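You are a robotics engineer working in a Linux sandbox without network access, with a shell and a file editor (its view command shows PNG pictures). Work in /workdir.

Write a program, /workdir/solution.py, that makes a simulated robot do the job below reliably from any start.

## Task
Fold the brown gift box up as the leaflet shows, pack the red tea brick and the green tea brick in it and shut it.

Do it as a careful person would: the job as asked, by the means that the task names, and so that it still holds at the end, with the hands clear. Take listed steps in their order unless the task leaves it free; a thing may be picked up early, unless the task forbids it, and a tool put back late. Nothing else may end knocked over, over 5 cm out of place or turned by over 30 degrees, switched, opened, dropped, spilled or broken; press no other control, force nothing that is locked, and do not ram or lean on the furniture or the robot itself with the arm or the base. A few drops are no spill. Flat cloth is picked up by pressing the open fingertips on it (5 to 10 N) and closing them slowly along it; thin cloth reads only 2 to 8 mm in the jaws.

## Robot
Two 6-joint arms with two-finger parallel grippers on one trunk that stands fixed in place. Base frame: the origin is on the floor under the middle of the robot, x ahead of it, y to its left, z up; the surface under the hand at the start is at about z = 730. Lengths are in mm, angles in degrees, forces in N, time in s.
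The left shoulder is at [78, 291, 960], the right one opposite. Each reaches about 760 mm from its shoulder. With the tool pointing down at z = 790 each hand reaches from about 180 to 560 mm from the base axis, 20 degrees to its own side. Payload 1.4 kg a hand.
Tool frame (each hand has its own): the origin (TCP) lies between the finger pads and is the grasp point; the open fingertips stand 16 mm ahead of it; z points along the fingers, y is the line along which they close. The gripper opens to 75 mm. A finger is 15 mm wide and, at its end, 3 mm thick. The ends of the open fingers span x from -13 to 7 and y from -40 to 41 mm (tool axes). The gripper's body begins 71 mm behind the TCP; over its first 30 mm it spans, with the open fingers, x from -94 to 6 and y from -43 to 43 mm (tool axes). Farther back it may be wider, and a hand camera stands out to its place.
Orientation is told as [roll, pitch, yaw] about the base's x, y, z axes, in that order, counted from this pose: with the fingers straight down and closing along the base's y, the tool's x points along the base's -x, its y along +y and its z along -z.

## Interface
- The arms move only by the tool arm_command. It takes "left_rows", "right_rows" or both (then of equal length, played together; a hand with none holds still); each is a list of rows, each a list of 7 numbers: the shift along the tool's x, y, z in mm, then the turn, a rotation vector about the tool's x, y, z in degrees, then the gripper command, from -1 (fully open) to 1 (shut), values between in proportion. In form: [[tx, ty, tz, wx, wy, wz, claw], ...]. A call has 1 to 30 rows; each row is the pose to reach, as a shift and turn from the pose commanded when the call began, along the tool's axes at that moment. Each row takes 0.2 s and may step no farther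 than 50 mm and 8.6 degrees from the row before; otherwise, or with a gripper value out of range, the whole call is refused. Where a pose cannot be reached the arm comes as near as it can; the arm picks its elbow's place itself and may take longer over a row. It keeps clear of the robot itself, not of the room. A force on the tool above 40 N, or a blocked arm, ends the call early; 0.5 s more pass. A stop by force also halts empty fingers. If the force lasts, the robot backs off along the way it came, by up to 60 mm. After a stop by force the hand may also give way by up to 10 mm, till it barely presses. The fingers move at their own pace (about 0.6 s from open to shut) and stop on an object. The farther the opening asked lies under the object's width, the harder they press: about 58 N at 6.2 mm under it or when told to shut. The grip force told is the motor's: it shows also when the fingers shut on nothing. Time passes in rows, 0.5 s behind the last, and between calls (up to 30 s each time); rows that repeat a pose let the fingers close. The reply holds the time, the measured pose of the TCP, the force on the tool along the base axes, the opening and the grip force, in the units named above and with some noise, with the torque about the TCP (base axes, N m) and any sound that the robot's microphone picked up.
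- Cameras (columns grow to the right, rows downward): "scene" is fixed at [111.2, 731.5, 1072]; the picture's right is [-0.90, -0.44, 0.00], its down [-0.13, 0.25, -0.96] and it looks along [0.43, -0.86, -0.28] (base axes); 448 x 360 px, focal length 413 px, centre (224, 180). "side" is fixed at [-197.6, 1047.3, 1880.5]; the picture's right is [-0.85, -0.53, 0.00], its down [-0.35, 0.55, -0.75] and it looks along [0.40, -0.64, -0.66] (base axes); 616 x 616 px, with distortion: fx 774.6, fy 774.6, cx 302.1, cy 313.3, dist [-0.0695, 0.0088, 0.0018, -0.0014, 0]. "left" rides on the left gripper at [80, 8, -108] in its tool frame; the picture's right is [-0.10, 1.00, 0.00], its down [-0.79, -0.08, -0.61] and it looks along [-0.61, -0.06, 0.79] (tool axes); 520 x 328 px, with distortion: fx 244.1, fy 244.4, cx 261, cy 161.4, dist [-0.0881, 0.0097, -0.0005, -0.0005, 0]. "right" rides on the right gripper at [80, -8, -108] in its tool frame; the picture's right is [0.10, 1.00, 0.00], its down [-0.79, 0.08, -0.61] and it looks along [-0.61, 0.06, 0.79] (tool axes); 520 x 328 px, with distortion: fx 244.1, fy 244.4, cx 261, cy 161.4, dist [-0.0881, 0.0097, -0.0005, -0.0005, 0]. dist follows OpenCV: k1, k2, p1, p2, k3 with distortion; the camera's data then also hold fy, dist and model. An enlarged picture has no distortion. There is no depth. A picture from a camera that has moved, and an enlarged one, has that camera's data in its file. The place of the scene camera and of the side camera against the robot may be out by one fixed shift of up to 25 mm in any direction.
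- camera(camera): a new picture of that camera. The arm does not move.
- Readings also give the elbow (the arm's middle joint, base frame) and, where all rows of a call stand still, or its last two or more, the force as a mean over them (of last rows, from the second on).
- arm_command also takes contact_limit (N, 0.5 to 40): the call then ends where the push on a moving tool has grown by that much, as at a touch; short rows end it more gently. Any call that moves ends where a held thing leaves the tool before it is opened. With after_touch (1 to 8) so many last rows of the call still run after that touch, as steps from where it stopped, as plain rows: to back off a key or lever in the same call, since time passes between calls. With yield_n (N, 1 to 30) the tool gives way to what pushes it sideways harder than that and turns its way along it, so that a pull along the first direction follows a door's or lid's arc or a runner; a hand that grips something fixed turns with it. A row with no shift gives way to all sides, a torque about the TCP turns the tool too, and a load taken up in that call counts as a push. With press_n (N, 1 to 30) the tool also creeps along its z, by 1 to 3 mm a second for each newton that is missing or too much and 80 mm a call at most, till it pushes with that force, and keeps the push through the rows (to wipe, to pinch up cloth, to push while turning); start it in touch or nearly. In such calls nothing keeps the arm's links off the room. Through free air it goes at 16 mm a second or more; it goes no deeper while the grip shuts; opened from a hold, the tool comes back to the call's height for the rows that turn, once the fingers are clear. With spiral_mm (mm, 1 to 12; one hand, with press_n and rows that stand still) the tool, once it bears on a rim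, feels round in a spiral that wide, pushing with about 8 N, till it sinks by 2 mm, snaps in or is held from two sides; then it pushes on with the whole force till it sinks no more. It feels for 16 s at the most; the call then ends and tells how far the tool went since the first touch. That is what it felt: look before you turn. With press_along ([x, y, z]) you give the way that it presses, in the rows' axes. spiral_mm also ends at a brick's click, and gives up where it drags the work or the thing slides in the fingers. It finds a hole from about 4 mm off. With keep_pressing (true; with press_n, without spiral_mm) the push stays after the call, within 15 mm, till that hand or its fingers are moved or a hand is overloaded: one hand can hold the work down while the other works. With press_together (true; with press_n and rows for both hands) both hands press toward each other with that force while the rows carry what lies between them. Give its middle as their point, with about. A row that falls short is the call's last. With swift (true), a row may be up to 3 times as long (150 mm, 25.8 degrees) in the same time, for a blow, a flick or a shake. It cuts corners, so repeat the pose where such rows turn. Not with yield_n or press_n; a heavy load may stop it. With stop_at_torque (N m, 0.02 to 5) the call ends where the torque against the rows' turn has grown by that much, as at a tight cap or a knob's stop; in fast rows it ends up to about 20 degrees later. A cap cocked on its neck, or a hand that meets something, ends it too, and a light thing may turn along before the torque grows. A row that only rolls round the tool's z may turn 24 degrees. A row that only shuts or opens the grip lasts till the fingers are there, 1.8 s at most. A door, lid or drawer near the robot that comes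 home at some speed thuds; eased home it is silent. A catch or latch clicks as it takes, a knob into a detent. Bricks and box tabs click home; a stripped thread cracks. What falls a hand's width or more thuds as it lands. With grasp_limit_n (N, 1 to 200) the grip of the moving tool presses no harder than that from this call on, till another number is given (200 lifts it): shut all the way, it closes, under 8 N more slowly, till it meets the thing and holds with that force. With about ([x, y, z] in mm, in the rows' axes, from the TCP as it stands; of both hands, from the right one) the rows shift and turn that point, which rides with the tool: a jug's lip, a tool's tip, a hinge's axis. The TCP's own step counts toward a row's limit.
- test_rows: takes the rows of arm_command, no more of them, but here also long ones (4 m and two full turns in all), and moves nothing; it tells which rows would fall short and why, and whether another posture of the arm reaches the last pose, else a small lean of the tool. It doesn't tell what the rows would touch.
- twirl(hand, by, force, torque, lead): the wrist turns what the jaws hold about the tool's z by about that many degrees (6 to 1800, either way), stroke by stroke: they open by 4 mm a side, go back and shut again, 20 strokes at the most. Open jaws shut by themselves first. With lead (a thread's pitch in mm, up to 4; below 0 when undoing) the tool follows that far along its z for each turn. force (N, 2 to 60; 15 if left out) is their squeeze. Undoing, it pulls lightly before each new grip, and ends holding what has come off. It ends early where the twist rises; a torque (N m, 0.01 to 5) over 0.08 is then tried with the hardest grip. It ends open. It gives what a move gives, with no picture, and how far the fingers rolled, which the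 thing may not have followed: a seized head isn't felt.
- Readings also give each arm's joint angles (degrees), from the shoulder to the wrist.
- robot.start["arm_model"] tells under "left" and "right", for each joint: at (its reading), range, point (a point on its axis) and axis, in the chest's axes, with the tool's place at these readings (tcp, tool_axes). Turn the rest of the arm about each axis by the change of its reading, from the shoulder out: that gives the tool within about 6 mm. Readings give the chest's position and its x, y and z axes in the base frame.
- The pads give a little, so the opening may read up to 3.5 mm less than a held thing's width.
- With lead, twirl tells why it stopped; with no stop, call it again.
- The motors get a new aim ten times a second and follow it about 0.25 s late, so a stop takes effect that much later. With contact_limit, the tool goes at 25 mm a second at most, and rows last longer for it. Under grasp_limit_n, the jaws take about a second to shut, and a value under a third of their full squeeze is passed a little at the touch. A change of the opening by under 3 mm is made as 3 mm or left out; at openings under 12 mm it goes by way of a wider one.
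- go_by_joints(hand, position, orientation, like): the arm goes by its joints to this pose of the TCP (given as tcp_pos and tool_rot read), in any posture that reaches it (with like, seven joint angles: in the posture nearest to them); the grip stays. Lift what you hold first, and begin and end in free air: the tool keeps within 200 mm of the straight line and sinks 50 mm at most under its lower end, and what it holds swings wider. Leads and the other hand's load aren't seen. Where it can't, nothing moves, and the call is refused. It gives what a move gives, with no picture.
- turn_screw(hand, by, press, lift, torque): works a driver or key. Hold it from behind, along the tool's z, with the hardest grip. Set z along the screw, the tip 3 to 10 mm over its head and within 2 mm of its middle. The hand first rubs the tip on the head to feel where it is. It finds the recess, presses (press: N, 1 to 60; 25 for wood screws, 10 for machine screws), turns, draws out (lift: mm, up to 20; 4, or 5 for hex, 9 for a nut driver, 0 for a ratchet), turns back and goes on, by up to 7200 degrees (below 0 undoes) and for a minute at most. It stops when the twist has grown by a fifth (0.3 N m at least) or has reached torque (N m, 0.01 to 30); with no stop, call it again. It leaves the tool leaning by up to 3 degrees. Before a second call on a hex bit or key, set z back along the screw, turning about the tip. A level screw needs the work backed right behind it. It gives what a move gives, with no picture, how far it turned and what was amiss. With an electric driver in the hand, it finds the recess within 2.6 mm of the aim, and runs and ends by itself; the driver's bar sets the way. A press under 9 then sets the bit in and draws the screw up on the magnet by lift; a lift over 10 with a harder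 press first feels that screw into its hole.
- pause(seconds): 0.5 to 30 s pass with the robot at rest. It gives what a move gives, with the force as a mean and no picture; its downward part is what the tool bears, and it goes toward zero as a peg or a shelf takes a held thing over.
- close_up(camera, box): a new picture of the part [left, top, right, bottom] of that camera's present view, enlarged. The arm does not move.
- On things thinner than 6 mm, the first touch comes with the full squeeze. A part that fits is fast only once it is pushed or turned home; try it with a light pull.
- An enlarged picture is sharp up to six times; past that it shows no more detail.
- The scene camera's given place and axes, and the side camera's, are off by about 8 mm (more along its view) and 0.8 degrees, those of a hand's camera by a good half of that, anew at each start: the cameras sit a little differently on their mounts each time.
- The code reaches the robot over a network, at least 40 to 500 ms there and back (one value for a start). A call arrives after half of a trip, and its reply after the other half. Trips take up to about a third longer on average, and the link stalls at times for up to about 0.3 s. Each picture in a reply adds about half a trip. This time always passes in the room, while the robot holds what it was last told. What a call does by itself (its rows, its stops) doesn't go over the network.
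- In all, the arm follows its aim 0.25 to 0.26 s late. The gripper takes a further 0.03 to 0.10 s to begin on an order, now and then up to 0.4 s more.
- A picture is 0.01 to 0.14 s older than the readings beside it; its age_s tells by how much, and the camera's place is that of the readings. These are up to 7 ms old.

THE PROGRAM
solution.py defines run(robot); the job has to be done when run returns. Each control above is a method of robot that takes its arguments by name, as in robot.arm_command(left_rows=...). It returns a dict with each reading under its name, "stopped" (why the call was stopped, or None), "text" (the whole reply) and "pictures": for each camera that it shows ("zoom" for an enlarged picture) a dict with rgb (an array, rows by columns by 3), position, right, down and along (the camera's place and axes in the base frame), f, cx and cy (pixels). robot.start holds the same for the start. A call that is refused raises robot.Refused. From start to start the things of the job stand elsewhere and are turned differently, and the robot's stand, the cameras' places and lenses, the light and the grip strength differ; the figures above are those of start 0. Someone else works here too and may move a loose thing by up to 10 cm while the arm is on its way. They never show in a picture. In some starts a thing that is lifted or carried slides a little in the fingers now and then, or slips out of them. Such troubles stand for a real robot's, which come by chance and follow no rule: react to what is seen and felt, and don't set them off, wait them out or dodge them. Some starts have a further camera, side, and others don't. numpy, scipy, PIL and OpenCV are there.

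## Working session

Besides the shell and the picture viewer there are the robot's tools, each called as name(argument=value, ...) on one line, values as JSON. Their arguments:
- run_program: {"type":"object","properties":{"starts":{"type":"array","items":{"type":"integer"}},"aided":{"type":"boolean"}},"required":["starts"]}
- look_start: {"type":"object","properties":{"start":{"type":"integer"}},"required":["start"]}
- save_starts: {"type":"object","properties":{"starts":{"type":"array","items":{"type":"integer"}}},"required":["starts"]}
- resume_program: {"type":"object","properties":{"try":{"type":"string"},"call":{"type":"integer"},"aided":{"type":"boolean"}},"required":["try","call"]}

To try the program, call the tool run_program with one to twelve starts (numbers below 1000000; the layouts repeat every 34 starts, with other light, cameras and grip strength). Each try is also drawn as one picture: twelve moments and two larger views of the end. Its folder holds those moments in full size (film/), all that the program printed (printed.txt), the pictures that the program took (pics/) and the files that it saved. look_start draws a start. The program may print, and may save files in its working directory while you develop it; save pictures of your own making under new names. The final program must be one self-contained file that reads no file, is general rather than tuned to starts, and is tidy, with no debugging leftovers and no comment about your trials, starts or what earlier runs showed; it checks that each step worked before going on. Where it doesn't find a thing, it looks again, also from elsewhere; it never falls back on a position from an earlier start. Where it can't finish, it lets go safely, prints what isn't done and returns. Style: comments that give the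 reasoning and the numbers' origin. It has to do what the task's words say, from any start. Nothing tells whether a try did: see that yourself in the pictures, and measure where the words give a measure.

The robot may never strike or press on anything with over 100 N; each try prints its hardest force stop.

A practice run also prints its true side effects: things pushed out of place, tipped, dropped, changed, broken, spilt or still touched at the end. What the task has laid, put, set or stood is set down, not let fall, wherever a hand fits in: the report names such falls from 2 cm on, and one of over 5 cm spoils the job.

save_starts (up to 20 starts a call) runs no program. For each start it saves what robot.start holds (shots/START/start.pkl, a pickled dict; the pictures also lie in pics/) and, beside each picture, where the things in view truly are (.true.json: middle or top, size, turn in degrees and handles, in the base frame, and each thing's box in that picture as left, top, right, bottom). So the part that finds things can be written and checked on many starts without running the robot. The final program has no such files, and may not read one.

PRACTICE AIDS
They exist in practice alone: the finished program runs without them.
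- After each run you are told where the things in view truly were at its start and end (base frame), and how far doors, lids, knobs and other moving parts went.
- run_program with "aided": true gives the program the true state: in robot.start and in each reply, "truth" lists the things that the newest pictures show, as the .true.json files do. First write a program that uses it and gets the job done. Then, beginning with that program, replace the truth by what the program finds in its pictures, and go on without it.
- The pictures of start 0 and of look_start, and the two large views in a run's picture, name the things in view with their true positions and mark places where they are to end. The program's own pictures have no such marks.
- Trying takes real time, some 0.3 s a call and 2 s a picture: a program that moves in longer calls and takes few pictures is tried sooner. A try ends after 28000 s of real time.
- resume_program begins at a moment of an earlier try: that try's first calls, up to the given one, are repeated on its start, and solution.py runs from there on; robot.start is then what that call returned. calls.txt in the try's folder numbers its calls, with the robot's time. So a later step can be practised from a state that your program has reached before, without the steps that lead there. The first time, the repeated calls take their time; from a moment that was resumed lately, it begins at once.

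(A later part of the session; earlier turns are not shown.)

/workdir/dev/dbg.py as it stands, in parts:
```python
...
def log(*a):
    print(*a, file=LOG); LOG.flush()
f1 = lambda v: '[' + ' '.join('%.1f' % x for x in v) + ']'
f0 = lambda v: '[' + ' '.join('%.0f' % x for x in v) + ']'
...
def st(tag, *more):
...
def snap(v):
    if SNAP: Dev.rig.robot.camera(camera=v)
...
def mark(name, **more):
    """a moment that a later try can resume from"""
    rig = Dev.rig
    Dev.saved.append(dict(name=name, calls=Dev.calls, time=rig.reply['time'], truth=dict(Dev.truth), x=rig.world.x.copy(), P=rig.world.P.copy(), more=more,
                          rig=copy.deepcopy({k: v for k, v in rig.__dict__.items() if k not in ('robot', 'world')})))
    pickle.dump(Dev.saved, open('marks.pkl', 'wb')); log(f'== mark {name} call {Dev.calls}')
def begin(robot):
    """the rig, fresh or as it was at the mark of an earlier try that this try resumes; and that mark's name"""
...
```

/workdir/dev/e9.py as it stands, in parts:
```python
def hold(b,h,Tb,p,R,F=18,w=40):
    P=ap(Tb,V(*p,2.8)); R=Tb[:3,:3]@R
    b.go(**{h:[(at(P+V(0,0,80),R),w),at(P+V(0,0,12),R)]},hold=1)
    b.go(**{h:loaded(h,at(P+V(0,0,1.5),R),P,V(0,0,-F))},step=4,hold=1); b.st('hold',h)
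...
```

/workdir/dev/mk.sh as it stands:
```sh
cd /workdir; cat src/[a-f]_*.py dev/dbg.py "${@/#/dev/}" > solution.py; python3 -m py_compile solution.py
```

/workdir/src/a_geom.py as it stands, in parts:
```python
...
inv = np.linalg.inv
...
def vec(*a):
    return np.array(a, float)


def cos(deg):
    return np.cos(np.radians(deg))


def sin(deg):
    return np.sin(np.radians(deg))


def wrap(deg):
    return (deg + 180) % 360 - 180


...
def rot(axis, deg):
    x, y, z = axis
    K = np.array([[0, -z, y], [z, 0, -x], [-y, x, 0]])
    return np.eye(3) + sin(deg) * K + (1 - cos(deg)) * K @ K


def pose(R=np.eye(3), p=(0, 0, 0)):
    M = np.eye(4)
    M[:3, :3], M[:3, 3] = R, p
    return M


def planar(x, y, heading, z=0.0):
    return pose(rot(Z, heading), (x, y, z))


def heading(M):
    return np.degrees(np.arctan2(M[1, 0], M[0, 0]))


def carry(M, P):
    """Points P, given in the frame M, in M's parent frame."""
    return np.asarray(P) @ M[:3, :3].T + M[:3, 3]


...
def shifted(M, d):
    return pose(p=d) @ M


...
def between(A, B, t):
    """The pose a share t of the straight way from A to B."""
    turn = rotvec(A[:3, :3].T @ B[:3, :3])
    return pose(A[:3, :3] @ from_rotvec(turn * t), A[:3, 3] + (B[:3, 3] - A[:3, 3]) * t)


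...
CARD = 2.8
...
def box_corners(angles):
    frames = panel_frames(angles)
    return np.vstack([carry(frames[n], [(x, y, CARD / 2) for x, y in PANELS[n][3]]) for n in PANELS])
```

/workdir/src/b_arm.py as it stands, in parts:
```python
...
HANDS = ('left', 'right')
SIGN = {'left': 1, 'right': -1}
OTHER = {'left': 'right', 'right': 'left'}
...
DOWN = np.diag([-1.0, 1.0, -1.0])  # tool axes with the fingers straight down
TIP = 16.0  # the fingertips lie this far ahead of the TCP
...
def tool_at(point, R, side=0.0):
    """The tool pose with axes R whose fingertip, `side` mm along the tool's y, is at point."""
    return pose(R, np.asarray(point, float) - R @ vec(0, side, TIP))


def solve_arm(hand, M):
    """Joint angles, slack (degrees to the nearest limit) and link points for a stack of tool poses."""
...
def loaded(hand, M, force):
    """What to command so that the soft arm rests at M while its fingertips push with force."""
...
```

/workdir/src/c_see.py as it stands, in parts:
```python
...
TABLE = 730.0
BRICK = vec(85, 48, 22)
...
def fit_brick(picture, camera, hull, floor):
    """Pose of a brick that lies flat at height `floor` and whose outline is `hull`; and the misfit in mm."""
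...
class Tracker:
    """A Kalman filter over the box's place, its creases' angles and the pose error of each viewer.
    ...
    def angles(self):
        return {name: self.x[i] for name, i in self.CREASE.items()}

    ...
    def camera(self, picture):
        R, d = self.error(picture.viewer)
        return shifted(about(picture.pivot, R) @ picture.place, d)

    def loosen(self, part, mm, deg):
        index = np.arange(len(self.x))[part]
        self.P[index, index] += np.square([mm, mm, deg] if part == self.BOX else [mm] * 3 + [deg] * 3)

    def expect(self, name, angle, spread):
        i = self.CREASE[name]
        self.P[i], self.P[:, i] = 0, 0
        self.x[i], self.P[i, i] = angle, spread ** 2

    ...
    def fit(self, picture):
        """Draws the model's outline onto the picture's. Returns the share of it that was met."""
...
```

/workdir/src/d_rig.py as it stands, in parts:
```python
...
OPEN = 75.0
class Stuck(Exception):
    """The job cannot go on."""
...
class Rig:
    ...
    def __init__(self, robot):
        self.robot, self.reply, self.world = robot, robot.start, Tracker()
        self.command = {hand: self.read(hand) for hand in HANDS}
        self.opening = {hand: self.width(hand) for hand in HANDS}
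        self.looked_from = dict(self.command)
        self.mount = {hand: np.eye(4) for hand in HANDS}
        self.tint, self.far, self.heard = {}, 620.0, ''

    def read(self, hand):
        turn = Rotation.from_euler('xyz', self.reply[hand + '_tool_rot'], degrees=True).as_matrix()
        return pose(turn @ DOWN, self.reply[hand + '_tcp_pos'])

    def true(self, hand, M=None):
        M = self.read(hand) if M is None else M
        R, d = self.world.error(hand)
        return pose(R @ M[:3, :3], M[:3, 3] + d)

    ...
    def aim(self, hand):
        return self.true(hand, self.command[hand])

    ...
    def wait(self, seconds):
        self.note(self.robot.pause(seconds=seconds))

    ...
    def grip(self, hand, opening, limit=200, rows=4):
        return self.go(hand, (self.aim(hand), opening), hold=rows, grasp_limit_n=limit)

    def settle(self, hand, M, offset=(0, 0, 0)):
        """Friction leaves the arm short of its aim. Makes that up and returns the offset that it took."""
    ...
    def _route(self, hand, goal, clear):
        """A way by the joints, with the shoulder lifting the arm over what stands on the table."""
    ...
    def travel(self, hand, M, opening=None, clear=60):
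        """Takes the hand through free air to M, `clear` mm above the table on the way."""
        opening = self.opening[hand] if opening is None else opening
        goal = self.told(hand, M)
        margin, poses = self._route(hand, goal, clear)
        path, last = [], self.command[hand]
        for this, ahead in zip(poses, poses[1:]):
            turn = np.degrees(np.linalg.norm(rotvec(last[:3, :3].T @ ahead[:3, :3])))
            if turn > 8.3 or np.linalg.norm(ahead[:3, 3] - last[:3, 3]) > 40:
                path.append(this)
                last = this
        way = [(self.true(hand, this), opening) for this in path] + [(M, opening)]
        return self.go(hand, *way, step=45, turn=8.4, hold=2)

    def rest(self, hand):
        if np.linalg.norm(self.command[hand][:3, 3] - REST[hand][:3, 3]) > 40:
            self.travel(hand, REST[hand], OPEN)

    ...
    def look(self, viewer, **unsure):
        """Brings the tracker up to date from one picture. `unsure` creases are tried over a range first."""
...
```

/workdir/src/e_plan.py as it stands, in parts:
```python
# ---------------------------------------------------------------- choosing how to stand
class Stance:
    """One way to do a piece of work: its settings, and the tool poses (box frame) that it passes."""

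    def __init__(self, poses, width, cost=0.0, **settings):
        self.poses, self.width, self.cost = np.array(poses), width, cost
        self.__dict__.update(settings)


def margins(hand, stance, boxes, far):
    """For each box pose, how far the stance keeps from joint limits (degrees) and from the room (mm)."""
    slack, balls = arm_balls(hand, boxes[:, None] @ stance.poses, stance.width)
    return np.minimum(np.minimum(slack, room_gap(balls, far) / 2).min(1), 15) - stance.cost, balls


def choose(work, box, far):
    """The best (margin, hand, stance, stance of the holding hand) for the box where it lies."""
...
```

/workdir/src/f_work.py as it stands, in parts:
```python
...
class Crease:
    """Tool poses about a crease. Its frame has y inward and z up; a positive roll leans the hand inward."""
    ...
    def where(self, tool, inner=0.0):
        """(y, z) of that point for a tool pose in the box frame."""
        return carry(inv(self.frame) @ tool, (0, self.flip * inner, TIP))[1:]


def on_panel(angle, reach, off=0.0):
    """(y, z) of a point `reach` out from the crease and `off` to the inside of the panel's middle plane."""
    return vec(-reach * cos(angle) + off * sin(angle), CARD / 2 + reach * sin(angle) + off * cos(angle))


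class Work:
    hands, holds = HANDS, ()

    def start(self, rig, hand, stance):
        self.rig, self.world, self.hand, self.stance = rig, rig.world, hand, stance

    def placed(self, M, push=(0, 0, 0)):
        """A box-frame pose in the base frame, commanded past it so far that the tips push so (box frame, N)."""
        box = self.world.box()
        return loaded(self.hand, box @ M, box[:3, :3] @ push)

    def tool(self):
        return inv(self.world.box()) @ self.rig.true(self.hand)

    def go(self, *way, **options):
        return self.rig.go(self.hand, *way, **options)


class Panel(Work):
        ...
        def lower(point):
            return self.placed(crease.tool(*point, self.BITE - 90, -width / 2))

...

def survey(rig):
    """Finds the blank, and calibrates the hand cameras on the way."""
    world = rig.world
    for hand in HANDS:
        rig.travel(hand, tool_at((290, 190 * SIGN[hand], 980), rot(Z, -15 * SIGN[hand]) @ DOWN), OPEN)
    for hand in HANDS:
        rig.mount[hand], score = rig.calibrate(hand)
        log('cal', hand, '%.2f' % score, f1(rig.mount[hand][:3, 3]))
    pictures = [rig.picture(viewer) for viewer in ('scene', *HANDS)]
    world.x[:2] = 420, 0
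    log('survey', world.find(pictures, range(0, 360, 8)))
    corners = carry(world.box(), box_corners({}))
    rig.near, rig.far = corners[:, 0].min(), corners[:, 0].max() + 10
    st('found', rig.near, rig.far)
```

```bash
cd /workdir
python3 - <<'E'
import re
s=open('src/f_work.py').read()
head=s[:s.index('class Work:')]
tail=s[s.index('def survey(rig):'):]
open('src/h_job.py','w').write('\n\n'+tail)
body='''def clear_of_walls(M, front):
    """Whether the shut fingers at M (box frame) keep off the sides, and off the front wall if that stands."""
    P = carry(M, np.concatenate([np.linspace(tip, root, 30) for tip, root in (
        ((6.5, y, TIP), (6.5, 5 * y, -40)) for y in (3, -3))] + [np.linspace((-6, 0, TIP), (-80, 0, -60), 40)]))
    P = P[P[:, 2] < 50]
    return not ((abs(P[:, 1]) > 72) & (abs(P[:, 0]) < 120)).any() and not (front and (P[:, 0] < -50).any())


def holding_stances(point, away, front=False):
    """Ways to stand shut fingertips on the base at `point`, upright or leaning toward `away` (degrees)."""
    tilts = [(0, 0)] + [(lean, away + turn) for lean in (15, 28) for turn in (-50, 0, 50)]
    poses = [(lean, tool_at((*point, CARD), rot(rot(Z, way) @ Y, lean) @ rot(Z, yaw) @ DOWN))
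             for lean, way in tilts for yaw in range(0, 360, 45)]
    return [Stance([M, shifted(M, 50 * Z)], 0, lean / 10) for lean, M in poses if clear_of_walls(M, front)]


class Work:
    """A piece of work for one hand. If it has `holds`, the other hand presses the base down meanwhile."""
    hands, holds = HANDS, ()
    needs_table = np.zeros((1, 3))  # box points that must lie over the table

    def start(self, rig, hand, stance, hold):
        self.rig, self.world, self.hand, self.stance, self.hold = rig, rig.world, hand, stance, hold

    def placed(self, M, push=(0, 0, 0)):
        """A box-frame pose in the base frame, commanded past it so far that the tips push so (box frame, N)."""
        box = self.world.box()
        return loaded(self.hand, box @ M, box[:3, :3] @ push)

    def tool(self):
        return inv(self.world.box()) @ self.rig.true(self.hand)

    def go(self, *way, **options):
        return self.rig.go(self.hand, *way, **options)

    def hold_down(self, press):
        rig, hand = self.rig, OTHER[self.hand]
        down, above = self.hold.poses
        rig.travel(hand, self.world.box() @ above, 0)
        rig.look(hand)
        down = self.world.box() @ down
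        rig.go(hand, shifted(down, 8 * Z), step=12, hold=0)
        rig.go(hand, loaded(hand, down, -0.7 * press * Z), step=3, hold=2)
        for _ in range(3):
            missing = press - rig.force(hand)[2]
            if missing < 4:
                break
            rig.go(hand, shifted(rig.aim(hand), -min(missing / 2.5, 5) * Z), step=3, hold=2)
        st('hold')

    def let_up(self):
        hand = OTHER[self.hand]
        self.rig.go(hand, self.world.box() @ self.hold.poses[1], step=12)


class Panel(Work):
    """Stands up a panel that lies flat on the table, with one hand: pinch, bite, and squeeze past upright."""
    PINCH, BITE = 42, 55

    def __init__(self, name, frames, length, overfold):
        self.name, self.length, self.overfold = name, length, overfold
        self.needs_table = np.array([carry(frame, (0, -length - 15, 0)) for frame in frames])
        creases = [Crease(frame, flip, lean) for frame in frames for flip in (1, -1) for lean in (0, -8, 8, -15, 15)]
        self.stances = [Stance(self.passes(c), 45, abs(c.lean) / 3, crease=c) for c in creases]

    def passes(self, crease):
        return [crease.tool(5, 0, self.PINCH, 22), crease.tool(-self.length, 5, self.BITE - 90),
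                crease.tool(-self.length - 10, 45, self.BITE - 90), crease.tool(0, 70, 0)]

    def land(self, inside, roll, width, **look):
        """Sets the inner fingertip down `inside` the crease. Returns the height that it reads there."""
        crease = self.stance.crease
        self.rig.look(self.hand, **look)
        hover = self.placed(crease.tool(inside, 14, roll, width / 2))
        self.go(hover, step=10)
        offset = self.rig.settle(self.hand, hover) * (1, 1, 0)
        self.go(shifted(self.placed(crease.tool(inside, -2, roll, width / 2)), offset), step=4)
        log('land', f1(offset), f1(crease.where(self.tool(), width / 2)), f0(self.rig.force(self.hand)))
        return crease.where(self.tool(), width / 2)[1]

    def pinch(self):
        """Clamps the panel between its crease and its cut edge and rolls the hand about the crease.

        Both fingertips must bear at first: the inner on the card, the outer on the table, 2.8 mm lower.
        Returns whether the panel stayed between them.
        """
        rig, crease, length, inside, press, level = self.rig, self.stance.crease, self.length, 6, 26, -2
        span = inside + length

        def at(roll, width, force, above=0, y=inside):
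            return self.placed(crease.tool(y, floor + above, roll, width / 2), -force * Z)

        rig.travel(self.hand, self.placed(crease.tool(inside, 45, level, span / 2 + 3)), span + 6)
        floor = self.land(inside + 2, level, span + 6)
        self.go(at(level, span + 6, 0.6 * press, y=inside + 2), (at(level, span, press), span), step=2.5)
        clamped = at(level, span, press)
        rolled = [at(roll, np.interp(roll, (10, 25), (span - 2, length - 4.7)), press) for roll in range(6, 25, 6)]
        self.go((clamped, 0), clamped, clamped, *rolled, turn=2.1, hold=0, grasp_limit_n=12)
        held = rig.width(self.hand) > length - 9
        st('rolled', f1(crease.where(self.tool(), rig.width(self.hand) / 2)))
        if held:
            self.go(*[at(roll, length - 4.7, press) for roll in np.linspace(30, self.PINCH, 3)], turn=2.1, hold=8)
            held = rig.width(self.hand) > length - 9
            st('pinch top', f1(crease.where(self.tool(), rig.width(self.hand) / 2)))
            self.go((at(self.PINCH, span + 4, press / 2), span + 4), hold=2, grasp_limit_n=200)
        self.go((at(10, span + 12, 0, 6), span + 12), at(0, span + 12, 0, 35), grasp_limit_n=200)
        self.world.expect(self.name, 20 if held else 5, 4)
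        self.world.loosen(Tracker.BOX, 2, 0.5)
        st('pinched', held)
        return held

    def lower_pad(self, point, width, roll=BITE - 90):
        return self.placed(self.stance.crease.tool(*point, roll, -width / 2))

    def feel_table(self, width):
        """Touches the table outside the raised edge with the lower finger. Returns the height that it reads."""
        y = -self.length - 12
        self.go(self.lower_pad((y, 10), width), step=10, hold=0)
        self.go(self.lower_pad((y, -3), width), step=3)
        tip = self.stance.crease.where(self.tool(), -width / 2)
        st('table', f1(tip))
        return vec(0, tip[1] - 1.5)  # the finger's back touches 1.5 mm under its pad's end

    def bite(self, to=105):
        """Slips the lower pad under the raised edge, shuts, and swings the panel up about its crease."""
        rig, crease, length, width = self.rig, self.stance.crease, self.length, 22
        along, across = on_panel(self.BITE, 1) - on_panel(self.BITE, 0), on_panel(self.BITE, 0, 1) - on_panel(0, 0)
        rig.travel(self.hand, self.lower_pad((-length - 12, 30), width), width, clear=25)
        rig.look(self.hand)
        edge, lift = on_panel(self.world.angle(self.name), length), self.feel_table(width)
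        depth = min(16, (edge[1] - 4.4) / along[1])
        before, under = edge + 5 * along - width / 2 * across + lift, edge - 1.2 * across - depth * along + lift
        before[1] = max(before[1], under[1] + 1)
        self.go(self.lower_pad(before + (-2, 5), width), self.lower_pad(before, width), step=5)
        offset = rig.settle(self.hand, self.lower_pad(before, width))
        self.go(shifted(self.lower_pad(under + (1.5, 0), width), offset), step=3, hold=2)
        st('under', f1(under), f1(crease.where(self.tool(), -width / 2)), f1(offset))
        rig.grip(self.hand, 0, 45, rows=3)
        st('bit')

        def swung(angle):
            return self.placed(crease.tool(*(on_panel(angle, length - depth) + lift), angle - 90))

        self.go(swung(self.BITE), *map(swung, np.linspace(self.BITE, to, 8)), step=4, turn=4, hold=5)
        st('swung')
        self.go(*map(swung, np.linspace(to, 75, 4)), turn=5, hold=0)
        self.go((swung(75), 30), hold=2, grasp_limit_n=200)
        self.go(self.placed(crease.tool(*on_panel(75, length + 25), -15)))
        self.world.expect(self.name, 0.52 * to, 8)
        self.world.loosen(Tracker.BOX, 5, 2)
        st('bitten')

    def squeeze(self, overfold):
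        """With the inner fingertip standing on the card, the outer one folds the panel far past upright."""
        rig, crease, length, press = self.rig, self.stance.crease, self.length, 20
        inside, reach = length + 8, 0.62 * length
        rig.travel(self.hand, self.placed(crease.tool(inside, length + 14, 3, OPEN / 2)), OPEN, clear=45)
        floor = self.land(inside, 3, OPEN)

        def at(angle, force=press):
            y, z = on_panel(angle, reach, -CARD / 2) - (inside, CARD)
            roll = np.degrees(np.arctan2(z, -y)) * np.interp(angle, (70, 110), (0.12, 1))
            width = -y / cos(roll)
            return self.placed(crease.tool(inside, floor, roll, width / 2), -force * Z), width

        self.go(self.placed(crease.tool(inside, floor, 3, OPEN / 2), -press * Z), step=3)
        self.go(*map(at, np.linspace(50, overfold, 16)), step=2.5, turn=2, hold=2)
        st('over', f'w{at(overfold)[1]:.0f}', f1(crease.where(self.tool(), rig.width(self.hand) / 2)))
        rig.wait(6)
        self.go(*[at(angle, 12) for angle in (120, 100, 80, 60)], step=5, turn=5, hold=0)
        self.go(self.placed(crease.tool(inside, length + 20, 3, 30)), step=15)
        self.world.expect(self.name, 0.56 * overfold, 8)
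        self.world.loosen(Tracker.BOX, 3, 1)
        rig.look(self.hand)
        st('squeezed')

    def do(self):
        self.pinch()
        self.bite()
        self.squeeze(self.overfold)


def side_work(side):
    s = SIGN[side]
    return Panel(side + ' side', [planar(x, 81.5 * s, 90 + 90 * s) for x in (0, -40, 40)], 39.4, 150)


def wing_work(side):
    s = SIGN[side]
    return Panel(side + ' lid wing', [planar(178, 77 * s, 90 + 90 * s)], 31.3, 165)


def flap_work():
    return Panel('lid flap', [planar(228.3, 0, 90)], 30.7, 165)


class Ear(Work):
    """Sweeps an ear round its upright crease with the straight edge of the shut fingers, their fin trailing."""
    REACH, FAR = 26, 165

    def __init__(self, side, end):
        s, e = SIGN[side], 1 if end == 'back' else -1
        self.name, self.side = f'{side} {end} ear', side + ' side'
        self.corner, self.out, self.inward = vec(63.2 * e, 81.5 * s, 0), e * X, -s * Y
        self.holds = holding_stances((-12 if end == 'back' else 35, -33 * s), -90 * s + 45 * s * -e, end == 'back')
        tilts = [np.eye(3)] + [rot(rot(Z, way) @ Y, 14) for way in range(0, 360, 60)]
        self.stances = []
        for fin, tilt in itertools.product(((25, 135), (25, 80), (80, 135), (135, 135)), tilts):
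            self.stances.append(Stance([self.at(angle, 82, fin, tilt) for angle in (-30, 40, 100, self.FAR)], 0,
                                       60 * (1 - tilt[2, 2]), fin=fin, tilt=tilt))

    def at(self, angle, side_angle, fin, tilt):
        """The tool pose that has the ear at `angle`; fin is the fin's angle to the ear at the first and last."""
        def way(deg):
            return cos(deg) * self.out + sin(deg) * self.inward

        # The finger meets the ear's top edge, 37 mm up, with a point 18 mm above its tip.
        touch = self.corner + self.REACH * way(angle) + 7 * way(angle - 90) + 37 * (Z - cos(side_angle) * self.inward)
        trailing = way(angle - np.interp(angle, (0, self.FAR), fin))
        axes = tilt @ np.c_[-trailing, np.cross(Z, trailing), -Z]
        return pose(axes, touch - axes @ vec(2, 0, TIP - 18))

    def do(self, far=FAR):
        rig, world, stance = self.rig, self.world, self.stance

        def at(angle, above=0):
            return self.placed(shifted(self.at(angle, world.angle(self.side), stance.fin, stance.tilt), above * Z))

        self.hold_down(14)
        first = world.angle(self.name) - 30
        rig.travel(self.hand, at(first, 45), 0)
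        rig.look(self.hand)
        self.go(at(first), step=12)
        st('ear start')
        self.go(*map(at, np.linspace(first, far, 20)), step=6, turn=8, hold=3)
        st('ear far', f1(self.tool()[:3, 3] - (inv(world.box()) @ at(far))[:3, 3]))
        snap(self.hand)
        rig.wait(5)
        self.go(*map(at, np.linspace(far, 70, 7)), at(70, 45), step=10, turn=8)
        world.expect(self.name, 85, 10)
        rig.look(self.hand)
        self.let_up()
        st('ear done')


FRONT = planar(-66.6, 0, -90)


class FrontEdge(Panel):
    """Pinches the inner wall's edge off the table, so that a finger gets under it."""

    def __init__(self):
        super().__init__('inner wall', [planar(-112.3, 0, -90)], 37.4, 0)

    def passes(self, crease):
        return [crease.tool(5, 0, self.PINCH, 22), crease.tool(5, 0, 0, 22), crease.tool(0, 70, 0)]

    def do(self):
        self.pinch()


class FrontUp(Panel):
    """Ploughs under the raised edge with the lower finger and swings the front wall up."""

    def __init__(self):
        super().__init__('front wall', [FRONT], 83.1, 0)
        self.holds = holding_stances((35, 25), 0) + holding_stances((35, -25), 0)

    def passes(self, crease):
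        return [crease.tool(y, z, self.BITE - 90, -18) for y, z in ((-95, 3), (-95, 30), (-45, 45), (10, 62))]

    def do(self):
        rig, world, width = self.rig, self.world, 36
        self.hold_down(20)
        rig.travel(self.hand, self.lower_pad((-95, 30), width), width, clear=25)
        rig.look(self.hand)
        lift = self.feel_table(width)
        arc = [on_panel(angle, np.interp(angle, (0, 40), (72, 62))) + lift for angle in np.linspace(2, 100, 15)]
        self.go(self.lower_pad(lift + (-92, 4), width), self.lower_pad(arc[0], width), step=4, hold=0)
        st('ploughed')
        for part in (arc[:4], arc[4:8], arc[8:12], arc[12:]):
            self.go(*[self.lower_pad(point, width) for point in part], step=5, hold=0)
            st('raised')
            snap(self.hand)
        rig.wait(3)
        self.go(*[self.lower_pad(point, width) for point in (arc[10], arc[7], arc[7] + (-25, 10), (-75, 95))], step=10)
        for name, angle in (('front wall', 50), ('wall top', 10), ('inner wall', 25)):
            world.expect(name, angle, 10)
        rig.look(self.hand)
        self.let_up()
        st('front up')


class FrontRoll(Work):
    """Rolls the inner wall over the ears with the inner finger, and squeezes its tabs into their slots."""
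    name = 'tabs'

    def __init__(self):
        creases = [Crease(FRONT, flip, lean) for flip in (1, -1) for lean in (0, -10, 10, -20, 20)]
        self.stances = [Stance([c.tool(-65, 62, -25, 20)] + [self.at(c, turn)[0] for turn in (90, 135, 180)], 35,
                               abs(c.lean) / 4, crease=c) for c in creases]
        self.holds = holding_stances((40, 30), 0) + holding_stances((40, -30), 0)

    @staticmethod
    def at(crease, turn):
        """Pose and opening with the inner wall turned so far from straight up, the front wall upright."""
        y, z = vec(0, 40.4) + 6.7 * vec(sin(turn / 2), cos(turn / 2)) + 25 * vec(sin(turn), cos(turn))
        y, z = vec(y, z) + CARD / 2 * vec(-cos(turn), sin(turn))
        # Leaning outward brings the outer finger down early, before the front wall can spring away.
        roll = np.interp(turn, (100, 165), (-25, 0))
        width = 42 if turn < 80 else (y + CARD / 2 + np.interp(turn, (90, 130), (8, 0))) / cos(roll)
        return crease.tool(y, z, roll, width / 2), width

    def do(self):
        rig, world, crease = self.rig, self.world, self.stance.crease

        def at(turn):
            M, width = self.at(crease, turn)
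            force = np.interp(turn, (0, 90, 130, 180), (5, 0, 0, 0)), 0, -np.interp(turn, (0, 90, 180), (0, 8, 3))
            return self.placed(M, force), width

        self.hold_down(22)
        rig.travel(self.hand, self.placed(crease.tool(-68, 95, -25, 21)), 42)
        rig.look(self.hand)
        self.go(self.placed(crease.tool(-68, 60, -25, 21)), self.placed(crease.tool(-10, 64, -25, 21)), step=8, hold=0)
        st('pushed')
        for first in (10, 45, 80, 115, 150):
            self.go(*map(at, np.linspace(first, first + 30, 6)), step=4, turn=3, hold=0)
            st(f'turn{first + 30}', f1(crease.where(self.tool(), rig.width(self.hand) / 2)), f1(crease.where(self.tool(), -rig.width(self.hand) / 2)))
            snap(self.hand)
        rig.grip(self.hand, 0)
        st('squeezed')
        snap(self.hand)
        rig.grip(self.hand, 30)
        self.go(self.placed(crease.tool(3, 80, 0)), step=12)
        for name in ('front wall', 'wall top', 'inner wall'):
            world.expect(name, 90, 3)
        rig.look(self.hand)
        self.let_up()
        st('rolled')


class Handle(Work):
    """Slides the box over the table by one of its standing sides."""

    def __init__(self, sides):
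        self.stances = []
        for side, x, flip, lean in itertools.product(sides, (0, -25, 25), (1, -1), (0, -15, 15)):
            crease = Crease(planar(x, 81.5 * SIGN[side], 90 + 90 * SIGN[side]), flip, lean)
            self.stances.append(Stance([crease.tool(-1, 16, -3), crease.tool(-3, 70, -3)], 30, abs(lean) / 5,
                                       crease=crease))

    def do(self, way):
        rig, world = self.rig, self.world
        grasp, above = self.stance.poses
        rig.travel(self.hand, self.placed(above), 36)
        rig.look(self.hand)
        self.go(self.placed(grasp), step=12)
        rig.grip(self.hand, 0, 45)
        st('handle')
        held = inv(world.box()) @ rig.true(self.hand)
        self.go(*[box @ grasp for box in way], step=14, turn=4, hold=2)
        st('slid')
        box = rig.true(self.hand) @ inv(held)
        world.x[Tracker.BOX] = *box[:2, 3], heading(box)
        world.loosen(Tracker.BOX, 5, 2)
        rig.grip(self.hand, 30, rows=2)
        self.go(self.placed(above), step=15)
        rig.look(self.hand)
        st('moved')
'''
open('src/f_work.py','w').write(head+body)
E
sed -i 's/\[a-f\]_/[a-h]_/' dev/mk.sh
cat > dev/reach.py <<'E'
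import pickle,sys,time,glob
exec(''.join(open(f).read() for f in sorted(glob.glob('/workdir/src/[a-h]_*.py'))))
np.set_printoptions(precision=1,suppress=True,linewidth=200)
LAY=pickle.load(open('/workdir/dev/layouts.pkl','rb'))
def table(work,y=0,far=670,xs=range(300,521,40),hs=range(-180,180,30)):
    print(getattr(work,'name',''),'y',y,len(work.stances),len(work.holds)); print('    ',' '.join('%5d'%h for h in hs))
    for x in xs:
        print(x,' ',' '.join('%4.0f%s'%(lambda c:(max(c[0],-99),c[1][0]))(choose(work,planar(x,y,h,TABLE),far)) for h in hs))
E
cat > /tmp/r.py <<'E'
exec(open('/workdir/dev/reach.py').read())
t=time.time()
for w in (side_work('left'),Ear('left','front'),FrontEdge(),FrontUp(),FrontRoll(),Ear('left','back')): table(w,xs=(320,380,440,500)); print(time.time()-t)
E
python3 /tmp/r.py
```

```text
left side y 0 30 0
      -180  -150  -120   -90   -60   -30     0    30    60    90   120   150
320     11r   15r   10r  -22l   10l   15l   11l   -4l  -17r  -19l  -17l   -4r
380     10r   15r  -12r  -41l  -12l   15l   10l   -6l   -7l  -19l   -7l   -6r
440      9r   12r  -28r  -70l  -28l   12l    9l  -10r    6r   -8l    6l  -10l
500    -10r    1r  -37r  -99l  -37l    1l  -10l  -20r    3r  -18l    3l  -20l
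0.7508275508880615
left front ear y 0 28 35
      -180  -150  -120   -90   -60   -30     0    30    60    90   120   150
320     13r   13r    4r  -12r  -19r   -5r  -99r  -99l  -99l  -99l  -14l   13r
380     14r   13r   -1r  -26r  -30r  -18r  -99r  -99l    0l  -11l  -22l   13r
440     12r   -3r  -99l  -99r  -99r  -99r  -99l  -99l    1l  -27l  -23l   14r
500    -99r  -99r  -99l  -99l  -99r  -99r  -99l  -99l  -99l  -99l  -99l   13r
2.1946864128112793
inner wall y 0 10 0
      -180  -150  -120   -90   -60   -30     0    30    60    90   120   150
320     12l   15l   15l   13l    2l   -8l   -4l   -8l    2l   13r   15r   15r
380     -1l   12l   15l   12l   12r   15r   10l   15l   12l   12r   15r   12r
440     -9l   -0l   12l   10l   10r   10r   -2l   10l   10l   10r   12r   -0r
500    -37l  -25l    2l  -10l   -6r   -4r  -12l   -4l   -6l  -10r    2r  -25r
2.414451837539673
front wall y 0 10 90
      -180  -150  -120   -90   -60   -30     0    30    60    90   120   150
320    -99l    2l   14l   15l  -99l  -99l  -99l  -99l  -99r   15r   14r    2r
380    -99l  -99l   12l   15l   10l  -99r  -99l  -99l   10r   15r   12r  -99r
440    -99l  -99l   10l   15l   15l    6l  -99l    6r   15r   15r   10r  -99r
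500    -99l  -99l  -99l   14l   14l    6l  -21l    6r   14r   14r  -99r  -99r
4.55217170715332
tabs y 0 10 90
      -180  -150  -120   -90   -60   -30     0    30    60    90   120   150
320    -99l   10l   14l   14l  -99l  -99l  -99l  -99r  -99r   14r   14r   10r
380    -99l  -99l   13l   14l   12l  -99l  -99l  -99r   12r   14r   13r  -99r
440    -99l  -99l   10l   14l   14l   12l   -0l   12r   14r   14r   10r  -99r
500    -99l  -99l   -3l   12l   12l    8l  -99l    8r   12r   12r   -3r  -99r
6.745219469070435
left back ear y 0 28 22
      -180  -150  -120   -90   -60   -30     0    30    60    90   120   150
320    -99l   -5l  -19l  -16l   -0l   10l   13l   13l  -15r  -99r  -99r  -99r
380    -99l  -15l  -30l  -21l   -1l   11l   13l   13l  -19r   -4r    1r  -99r
440    -99r  -99l  -99l  -99l  -99r   -3l   12l   14l  -28r  -19r    4r  -99r
500    -99r  -99l  -99l  -99r  -99r  -99l  -99l   13l  -99r  -99r  -24r  -99r
7.900259017944336
```

```bash
cd /workdir; python3 - <<'E'
s=open('src/f_work.py').read()
a=s.index('class Ear(Work):'); b=s.index('    def do(self, far=FAR):')
s=s[:a]+'''class Ear(Work):
    """Sweeps an ear round its upright crease with the shut fingers, which dip 15 mm below its top edge."""
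    REACH, TOP, DIP, FAR = 28, 38, 15, 165

    def __init__(self, side, end):
        s, e = SIGN[side], 1 if end == 'back' else -1
        self.name, self.side = f'{side} {end} ear', side + ' side'
        self.corner, self.out, self.inward = vec(63.2 * e, 81.5 * s, 0), e * X, -s * Y
        self.holds = holding_stances((-12 if end == 'back' else 35, -33 * s), -90 * s - 45 * s * e, end == 'back')
        tilts = [np.eye(3)] + [rot(rot(Z, way) @ Y, 14) for way in range(0, 360, 60)]
        hands = [tilt @ rot(Z, yaw) @ DOWN for yaw in range(0, 360, 45) for tilt in tilts]
        # A hand that leans onto its fin is wider where it meets the ear, so that is left out.
        self.stances = [Stance([self.at(angle, 82, axes) for angle in (-30, 40, 100, self.FAR)], 0,
                               60 * (1 + axes[2, 2]) + 6 * axes[2, 0], axes=axes) for axes in hands if axes[2, 0] < 0.15]

    def at(self, angle, side_angle, axes):
        """The tool pose with these axes that has the ear at `angle`."""
        def way(deg):
            return cos(deg) * self.out + sin(deg) * self.inward

        tips = np.array([(x, y, 0) for x in (6.5, -6) for y in (2.5, -2.5)]) @ axes.T
        rising = np.array([(x, y, -1) for x in (0, -0.93) for y in (0.16, -0.16)]) @ axes.T
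        waist = tips + rising * (self.DIP - tips[:, 2:]) / rising[:, 2:]
        middle, behind = waist.mean(0), way(angle - 90)
        lead = -((np.r_[tips, waist] - middle) @ behind).min() + CARD / 2
        spot = self.corner + self.REACH * way(angle) + lead * behind + self.TOP * (Z - cos(side_angle) * self.inward)
        return tool_at(spot - middle, axes)

'''+s[b:]
s=s.replace("self.at(angle, world.angle(self.side), stance.fin, stance.tilt)","self.at(angle, world.angle(self.side), stance.axes)")
open('src/f_work.py','w').write(s)
E
cat > /tmp/r.py <<'E'
exec(open('/workdir/dev/reach.py').read())
t=time.time()
for w in (Ear('left','front'),Ear('left','back')): table(w,xs=(320,380,440,500)); print(time.time()-t)
for y in (0,100,-100):
  for w in (wing_work('left'),flap_work()): table(w,y,xs=(320,380,440,500))
table(Handle(HANDS),xs=(320,380,440,500))
E
python3 /tmp/r.py
```

```text
left front ear y 0 42 35
      -180  -150  -120   -90   -60   -30     0    30    60    90   120   150
320     14r   14r   14l   14l   14l   14l   12l    1r  -15l    5r   14r   14r
380     14r   14r   10l   14l   14l   14l   14l   12l   11r   14r   14r   14r
440     13r    7r   -4l   12l   14l   14l   14l   10l   11r   14r   14r   14r
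500      3r  -99r  -99l    5l   14l   14l   12l  -99l  -99l   12r   14r   14r
1.773021936416626
left back ear y 0 42 22
      -180  -150  -120   -90   -60   -30     0    30    60    90   120   150
320      4r   12r   14r   14r    9r   12l   14l   12l   10l    5l  -14r  -11l
380     14r   14r   14r   14r    9r   12l   14l   14l   14l   14l    7r   11r
440     14r   14r   14r    8r   -5r   -2l   12l   14l   14l   12l    9r   11r
500     12r   14r   12r    1r  -99r  -99l    2l   14l   12l   10l  -20r  -99r
3.027707576751709
left lid wing y 0 10 0
      -180  -150  -120   -90   -60   -30     0    30    60    90   120   150
320    -14r   -8r    0r  -12r  -50l  -21l  -21l  -11l    3l  -19l  -19l  -19l
380    -12r   -4r   10r  -27r  -47l  -39l  -43l  -16l   -9l  -19l  -19l  -15l
440      1r   12r   -2r  -55r  -75l  -61l  -45l  -28l  -27l   -1l  -12l  -12l
500     10r   15r  -12r  -85r  -99l  -64l  -52l  -53l  -39l  -12l    4l   -8l
lid flap y 0 10 0
      -180  -150  -120   -90   -60   -30     0    30    60    90   120   150
320    -19l  -19l  -15r   15r   12r  -23r  -84l  -23l   12l   15l  -15l  -19l
380    -19l  -19l  -12r   15r    6r  -46r  -99l  -46l    6l   15l  -12l  -19l
440    -19l  -19l    6r   15r  -24r  -76r  -99l  -76l  -24l   15l    6l  -19l
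500    -19l  -12l    9r   12r  -45r  -99r  -99l  -99l  -45l   12l    9l  -12l
left lid wing y 100 10 0
      -180  -150  -120   -90   -60   -30     0    30    60    90   120   150
320    -14r   -8r    0r  -15r  -39l   -1l   10l   10l    3l  -19l  -19l  -19l
380    -12l   -4r   12r  -31r  -37l  -31l  -13l  -14l   -0l  -19l  -19l  -15l
440     -7l   12r    1r  -60r  -62l  -57l  -39l  -31l   -9l   -2l  -12l  -12l
500    -10l   15r  -27r  -90r  -92l  -55l  -58l  -30l  -27l  -15l    4l    1l
lid flap y 100 10 0
      -180  -150  -120   -90   -60   -30     0    30    60    90   120   150
320    -19l  -19l  -15r   15r   12r  -33r  -73l  -22l   10l   15l  -12l  -19l
380    -19l  -19l  -12r   12r    9r  -50r  -99l  -50l  -12l   15l  -12l  -19l
440    -19l  -19l   -3r   10r  -21r  -80r  -99l  -80l  -32l   15l    8l  -19l
500    -19l  -12l   -4r   -4r  -51r  -99r  -99l  -99l  -33l   12l   15l  -12l
left lid wing y -100 10 0
      -180  -150  -120   -90   -60   -30     0    30    60    90   120   150
320    -12r   -8r   -0r  -15r  -28r  -33r  -28l  -23r   -2r  -19l  -19l  -19l
380    -12r   -4r    4r  -26r  -55r  -57r  -37r  -36l  -13r  -19l  -19l  -18r
440      8r   12r   -2r  -55r  -82r  -63l  -57r  -54r  -38l   -5l  -12l  -12r
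500     15r   15r  -24r  -85r  -99r  -74l  -79r  -59r  -48r  -15l    4l   -5r
lid flap y -100 10 0
      -180  -150  -120   -90   -60   -30     0    30    60    90   120   150
320    -19l  -19r  -12r   15r   10r  -22r  -73r  -33l   12l   15l  -15l  -19l
380    -19l  -19r  -12r   15r  -12r  -50r  -99r  -50l    9l   12l  -12l  -19l
440    -19l  -19r    8r   15r  -32r  -80r  -99r  -80l  -21l   10l   -3l  -19l
500    -19r  -12r   15r   12r  -33r  -99r  -99r  -99l  -51l   -4l   -4l  -12l
 y 0 36 0
      -180  -150  -120   -90   -60   -30     0    30    60    90   120   150
320     15l   15l   15l   15l   15l   15l   15l   15l   15l   15l   15l   15l
380     15l   15l   15l   15l   15l   15l   15l   15l   15l   15l   15l   15l
440     15l   15l   15l   15l   15l   15r   15l   15l   15l   15l   15l   15r
500     13l   15l   15l   15l   15r   15r   13l   15l   15l   15l   15r   15r
```

```bash
cd /workdir; cat >> src/e_plan.py <<'E'


def stations(rig):
    """Box poses on a grid at which the box, as folded now, keeps within the room that the blank had."""
    boxes = np.array([planar(x, y, turn, TABLE) for x in np.arange(rig.near + 50, 580, 20)
                      for y in range(-200, 201, 40) for turn in range(0, 360, 15)])
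    P = box_corners(rig.world.angles()) @ np.swapaxes(boxes[:, :3, :3], 1, 2) + boxes[:, None, :3, 3]
    return boxes[(P[..., 0].max(1) < rig.far - 12) & (P[..., 0].min(1) > rig.near - 70) & (abs(P[..., 1]).max(1) < 345)]


def on_table(work, boxes, near):
    return ((work.needs_table @ np.swapaxes(boxes[..., :3, :3], -1, -2))[..., 0].min(-1) + boxes[..., 0, 3]) > near - 18


def promise(work, boxes, rig):
    """Like choose's margin for many box poses at once, but without the gap between the two arms."""
    def best(hand, stances, among):
        found = np.full(len(boxes), -99.0)
        for stance in stances:
            slack = solve_arm(hand, boxes[among, None] @ stance.poses)[1].min(1)
            better = np.flatnonzero(among)[np.minimum(slack, 15) - stance.cost > np.maximum(found[among], 0)]
            found[better] = np.maximum(found[better], margins(hand, stance, boxes[better], rig.far)[0])
        return found

    each = {hand: best(hand, work.stances, on_table(work, boxes, rig.near)) for hand in work.hands}
    if work.holds:
        each = {hand: np.minimum(found, best(OTHER[hand], work.holds[::2], found > 0)) for hand, found in each.items()}
    return np.max(list(each.values()), 0)


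def best_station(rig, steps):
    """The place for the box at which the arms can do most of the next steps, each a list of works."""
    boxes, here = stations(rig), rig.world.box()
    turn = abs(wrap(np.degrees(np.arctan2(boxes[:, 1, 0], boxes[:, 0, 0])) - heading(here)))
    score = -turn / 60 - np.linalg.norm(boxes[:, :2, 3] - here[:2, 3], axis=1) / 200
    going = np.ones(len(boxes), bool)
    for index, step in enumerate(steps):
        found = np.full((len(step), len(boxes)), -99.0)
        found[:, going] = [promise(work, boxes[going], rig) for work in step]
        if index == 0:
            score += np.minimum(found.max(0), GOOD + 4) * 4
        score += np.where(found > GOOD, np.minimum(found, GOOD + 5), 0).sum(0)
        going &= (found > GOOD).all(0)
    best = None
    for index in np.argsort(-score)[:25]:
        margin = max(choose(work, boxes[index], rig.far)[0] for work in steps[0] if on_table(work, boxes[index], rig.near)
                     or len(steps[0]) == 1 or work is steps[0][0])
        if best is None or margin > best[0]:
            best = margin, boxes[index]
        if margin > GOOD:
            break
    return best[1]


def way_to(rig, goal):
    """Box poses from where it lies to goal, turning about its middle and keeping off the leaflet."""
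    here, corners = rig.world.box(), box_corners(rig.world.angles())
    middle = pose(p=(corners.min(0) + corners.max(0)) / 2 * (1, 1, 0))
    way = [between(here @ middle, goal @ middle, t) @ inv(middle) for t in np.linspace(0, 1, 21)]
    limit = max(rig.far - 12, carry(here, corners)[:, 0].max())
    return np.array([shifted(box, -X * max(0, carry(box, corners)[:, 0].max() - limit)) for box in way])
E
sed -i 's/^class Stance:/GOOD, ENOUGH = 7, 4  # margins for choosing a new place for the box, and for leaving it where it lies\n\n\nclass Stance:/' src/e_plan.py
python3 - <<'E'
s=open('/workdir/src/f_work.py').read()
a=s.index('    def do(self, way):')
s=s[:a]+'''    def plan(self, way, far):
        """The hand and stance that take the box farthest along the way, and that part of the way."""
        def rated(hand, stance):
            margin = np.minimum.accumulate(margins(hand, stance, way, far)[0])
            count = (margin > ENOUGH).sum()
            return count, margin[max(count - 1, 0)], hand, stance

        count, _, hand, stance = max(itertools.starmap(rated, itertools.product(HANDS, self.stances)), key=lambda r: r[:2])
        return hand, stance, way[:count]

'''+s[a:]
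open('/workdir/src/f_work.py','w').write(s)
E
cat > /tmp/r.py <<'E'
exec(open('/workdir/dev/reach.py').read())
class R: pass
def job():
    return [[side_work(s) for s in HANDS],[Ear(s,'front') for s in HANDS],[FrontEdge()],[FrontUp()],[FrontRoll()],[Ear(s,'back') for s in HANDS],[wing_work(s) for s in HANDS]+[flap_work()]]
for k in map(int,sys.argv[1:]):
    t=time.time(); l=LAY[k]; rig=R(); rig.world=Tracker(); rig.near,rig.far=l['near'],l['far']+10; B=l['B']; rig.world.x[:3]=*B[:2,3],heading(B)
    steps=job(); out=f"{k} n{rig.near:.0f} f{rig.far:.0f} {rig.world.x[:3].round()}"; sides=[]; moves=0
    while steps and moves<12:
        box=rig.world.box(); opts=[(choose(w,box,rig.far),w) for w in steps[0] if on_table(w,box,rig.near)]
        (m,hand,*_),w=max(opts,key=lambda o:o[0][0]) if opts else ((-99,0),0)
        if m>ENOUGH or not sides:
            out+=f" {''.join(x[0] for x in w.name.split()).upper()}{hand[0]}{m:.0f}"; steps[0].remove(w)
            if 'side' in w.name: sides.append(w.name.split()[0])
            for n in (('front wall','wall top','inner wall') if w.name=='tabs' else (w.name,)): rig.world.expect(n,20 if type(w)==FrontEdge else 50 if type(w)==FrontUp else 88,1)
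            if not steps[0]: steps.pop(0)
        else:
            goal=best_station(rig,steps)
            while moves<12:
                hand,st_,way=Handle(sides).plan(way_to(rig,goal),rig.far); moves+=1
                if len(way): rig.world.x[:3]=*way[-1][:2,3],heading(way[-1])
                out+=f" >{hand[0]}{rig.world.x[:3].round().astype(int)}"
                if len(way)==21: break
    print(out,'%.0fs'%(time.time()-t),flush=True)
E
(python3 /tmp/r.py 0 5 9 15 19 & python3 /tmp/r.py 10 13 23 31 32; wait)
```

```text
0 n233 f667 [387.  59.  -1.] LSl15 >l[423 160 -45] RSl15 LFEl14 RFEr11 IWl12 FWl10 Tl12 RBEr14 LBEl12 >l[ 497  234 -126] >l[503 200 180] RLWl15 LLWl12 >l[ 523  200 -135] LFl13 2s
10 n184 f621 [351.  97. -33.] LSl15 >l[323  27  68] >r[354  40 135] RSl12 LFEr14 RFEl14 IWr14 FWr10 Tr12 RBEl14 >l[514 120 165] LBEr12 RLWl15 LLWl9 >l[494  80 120] LFl14 3s
5 n195 f635 [352. -46.  -4.] RSr12 LSl5 LFEl14 RFEr13 IWr14 >l[345 -40 -75] FWl12 Tl12 LBEr13 RBEr11 LFr15 >l[265 200 -30] LLWl12 RLWl12 2s
13 n279 f722 [ 447. -110.  -30.] RSr4 >r[ 429 -160   45] LSr15 RFEr14 LFEl11 IWr11 FWr12 Tr12 LBEl14 RBEr11 >l[529  80 120] LFl12 LLWl12 >l[529  80 150] RLWl12 2s
9 n228 f652 [392. -39.  39.] RSr12 LSr4 RFEr14 LFEl11 IWl12 >l[398 -40  75] FWr15 Tr14 LBEl14 RBEl7 LFl15 >l[538 160 165] LLWl15 RLWl15 2s
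15 n327 f778 [494.  40.  21.] RSr3 >r[ 437 -160   45] LSr15 RFEr14 LFEl11 IWr10 FWr12 Tr11 LBEl14 RBEr7 >r[ 511 -234  126] >r[ 517 -200  180] LLWr15 RLWr12 >r[ 577 -200  150] LFr12 1s
23 n173 f624 [339. 137. -19.] LSl15 RSl8 LFEl14 RFEr5 >l[343 120 -75] IWl15 FWl12 Tl12 RBEr9 >l[ 283 -200   15] LBEl12 RLWr12 LLWr10 >r[ 223 -160   45] LFl12 3s
19 n221 f631 [ 450.   32. -136.] RSr0 >l[454 -88 142] >r[453 -94 138] >r[453 -94 138] >r[453 -94 138] >r[453 -94 138] >r[453 -94 138] >r[453 -94 138] >r[453 -94 138] >r[453 -94 138] >r[453 -94 138] >r[453 -94 138] >r[453 -94 138] 1s
31 n295 f729 [449. 122.  -1.] LSl15 >l[425 120 -60] RSl11 LFEl14 RFEr11 IWl12 FWl14 Tl12 RBEr14 >r[ 525  -80 -120] LBEr10 LFr12 RLWr12 >r[ 525  -80 -150] LLWr12 2s
32 n240 f680 [ 503.   -6. -176.] LSr-1 >r[ 498   39 -147] >r[ 498   39 -147] >r[ 498   39 -147] >r[ 498   39 -147] >r[ 498   39 -147] >r[ 498   39 -147] >r[ 498   39 -147] >r[ 498   39 -147] >r[ 498   39 -147] >r[ 498   39 -147] >r[ 498   39 -147] >r[ 498   39 -147] 1s
```

```bash
cd /workdir; cat > src/g_pack.py <<'E'


# ---------------------------------------------------------------- the bricks
BRICK_HAND = {'red': 'left', 'green': 'right'}
GRASPS = [Stance([tool_at((0, 0, z), rot(Y, lean) @ rot(Z, yaw) @ DOWN) for z in (7, 70)], OPEN, abs(lean) / 4)
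          for yaw in (0, 180) for lean in (0, -12, 12, -24, 24)]


def see_brick(rig, pictures, colour, floor=TABLE):
    """The brick's pose from the picture that shows it best, or None. The leaflet's drawings lie beyond `far`."""
    fits = [fit_brick(picture, rig.world.camera(picture), hull, floor)
            for picture in pictures for hull in picture.bricks[colour]]
    fits = [(M, misfit) for M, misfit in fits if misfit < 4 and 120 < M[0, 3] < rig.far]
    log('  brick', colour, [(f0(M[:2, 3]), round(heading(M)), round(misfit, 1)) for M, misfit in fits])
    return min(fits, key=lambda fit: fit[1])[0] if fits else None


def brick_grasp(rig, hand, brick, goals):
    """(margin, grasp, goal) with which the hand reaches both the brick and one of the goals."""
    return max(((margins(hand, grasp, np.array([brick, goal]), rig.far)[0].min()
                 - abs(wrap(heading(goal) - heading(brick))) / 90, grasp, goal)
                for grasp in GRASPS for goal in goals), key=lambda found: found[0])


def take_brick(rig, hand, colour, goals):
    """Grips the brick across its width. Returns the grasp (brick frame) and the goal that suits it."""
    for _ in range(4):
        brick = rig.bricks[colour]
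        _, grasp, goal = brick_grasp(rig, hand, brick, goals)
        rig.travel(hand, brick @ grasp.poses[1], OPEN)
        seen = see_brick(rig, [rig.picture(hand)], colour)
        if seen is None:
            raise Stuck(f'the {colour} brick is not in sight')
        if abs(wrap(heading(seen) - heading(brick))) > 90:
            seen = seen @ planar(0, 0, 180)
        rig.bricks[colour] = seen
        if np.linalg.norm(seen[:2, 3] - brick[:2, 3]) > 25 or abs(wrap(heading(seen) - heading(brick))) > 15:
            continue
        rig.go(hand, seen @ shifted(grasp.poses[0], 28 * Z), seen @ grasp.poses[0], step=12)
        rig.grip(hand, 0, 35)
        st('brick gripped')
        if abs(rig.width(hand) - BRICK[1]) < 6:
            return inv(seen) @ rig.true(hand), goal
        rig.go(hand, (rig.aim(hand), OPEN), hold=2, grasp_limit_n=200)
        rig.go(hand, seen @ grasp.poses[1])
    raise Stuck(f'the {colour} brick cannot be gripped')


def park(rig, colour):
    """Sets a brick aside, so that the box can be turned and the hands can lean beside it."""
    hand = BRICK_HAND[colour]
    spot = (np.clip(400, rig.near + 60, rig.far - 60), 440 * SIGN[hand])
    held, goal = take_brick(rig, hand, colour, [planar(*spot, turn + 20 * SIGN[hand], TABLE) for turn in (0, 180)])
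    rig.go(hand, *[shifted(M @ held, 14 * Z) for M in (rig.bricks[colour], goal)], step=20, turn=7, hold=0)
    rig.go(hand, shifted(goal @ held, -2 * Z), step=4, hold=2)
    st('parked')
    rig.go(hand, (rig.aim(hand), OPEN), hold=2, grasp_limit_n=200)
    rig.go(hand, shifted(goal @ held, 70 * Z))
    rig.bricks[colour] = goal
E
python3 - <<'E'
s=open('/workdir/src/h_job.py').read()
s=s.replace("    st('found', rig.near, rig.far)\n","    rig.bricks = {colour: see_brick(rig, pictures, colour) for colour in BRICK_HAND}\n    st('found', rig.near, rig.far)\n")
s+='''

def move_box(rig, goal):
    handle = Handle([side for side in HANDS if side + ' side' in rig.done])
    for _ in range(3):
        whole = way_to(rig, goal)
        hand, stance, way = handle.plan(whole, rig.far)
        log('move', hand, len(way), f0(goal[:2, 3]), round(heading(goal)))
        rig.rest(OTHER[hand])
        handle.start(rig, hand, stance, None)
        handle.do(way)
        if len(way) == len(whole):
            return


def work_through(rig, steps):
    """Does the steps in their order; within a step, whichever work the arms reach best comes first."""
    while True:
        steps = [left for left in ([work for work in step if work.name not in rig.done] for step in steps) if left]
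        if not steps:
            return
        box = rig.world.box()
        (margin, hand, stance, hold), work = max(
            ((choose(work, box, rig.far), work) for work in steps[0]),
            key=lambda found: found[0][0] - 99 * (not on_table(found[1], box, rig.near)))
        if rig.done and (margin < ENOUGH or not on_table(work, box, rig.near)):
            move_box(rig, best_station(rig, steps))
            mark('moved')
            continue
        log('WORK', work.name, hand, round(margin))
        for arm in HANDS:
            rig.rest(arm)
        work.start(rig, hand, stance, hold)
        work.do()
        rig.done.append(work.name)
        mark(work.name)


def folding_steps():
    return [[side_work(side) for side in HANDS], [Ear(side, 'front') for side in HANDS],
            [FrontEdge()], [FrontUp()], [FrontRoll()], [Ear(side, 'back') for side in HANDS],
            [wing_work(side) for side in HANDS] + [flap_work()]]
'''
open('/workdir/src/h_job.py','w').write(s)
s=open('/workdir/src/d_rig.py').read()
s=s.replace("self.tint, self.far, self.heard = {}, 620.0, ''","self.tint, self.near, self.far, self.heard, self.done = {}, 200.0, 620.0, '', []")
s=s.replace("        margin, poses = self._route(hand, goal, clear)\n","        margin, poses = self._route(hand, goal, clear)\n        log('  route', hand, round(margin)) if margin < 0 else 0\n")
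open('/workdir/src/d_rig.py','w').write(s)
s=open('/workdir/src/f_work.py').read()
s=s.replace("super().__init__('inner wall', [planar(-112.3, 0, -90)], 37.4, 0)","super().__init__('inner wall', [planar(-112.3, 0, -90)], 37.4, 0)")
open('/workdir/src/f_work.py','w').write(s)
E
cat > dev/x3.py <<'E'
def run(robot):
    rig, at = begin(robot)
    if not at:
        survey(rig); mark('survey')
        for colour in BRICK_HAND: park(rig, colour)
        mark('parked')
    work_through(rig, folding_steps()[:5])
E
bash dev/mk.sh x3.py
```

```text
(no output)
```

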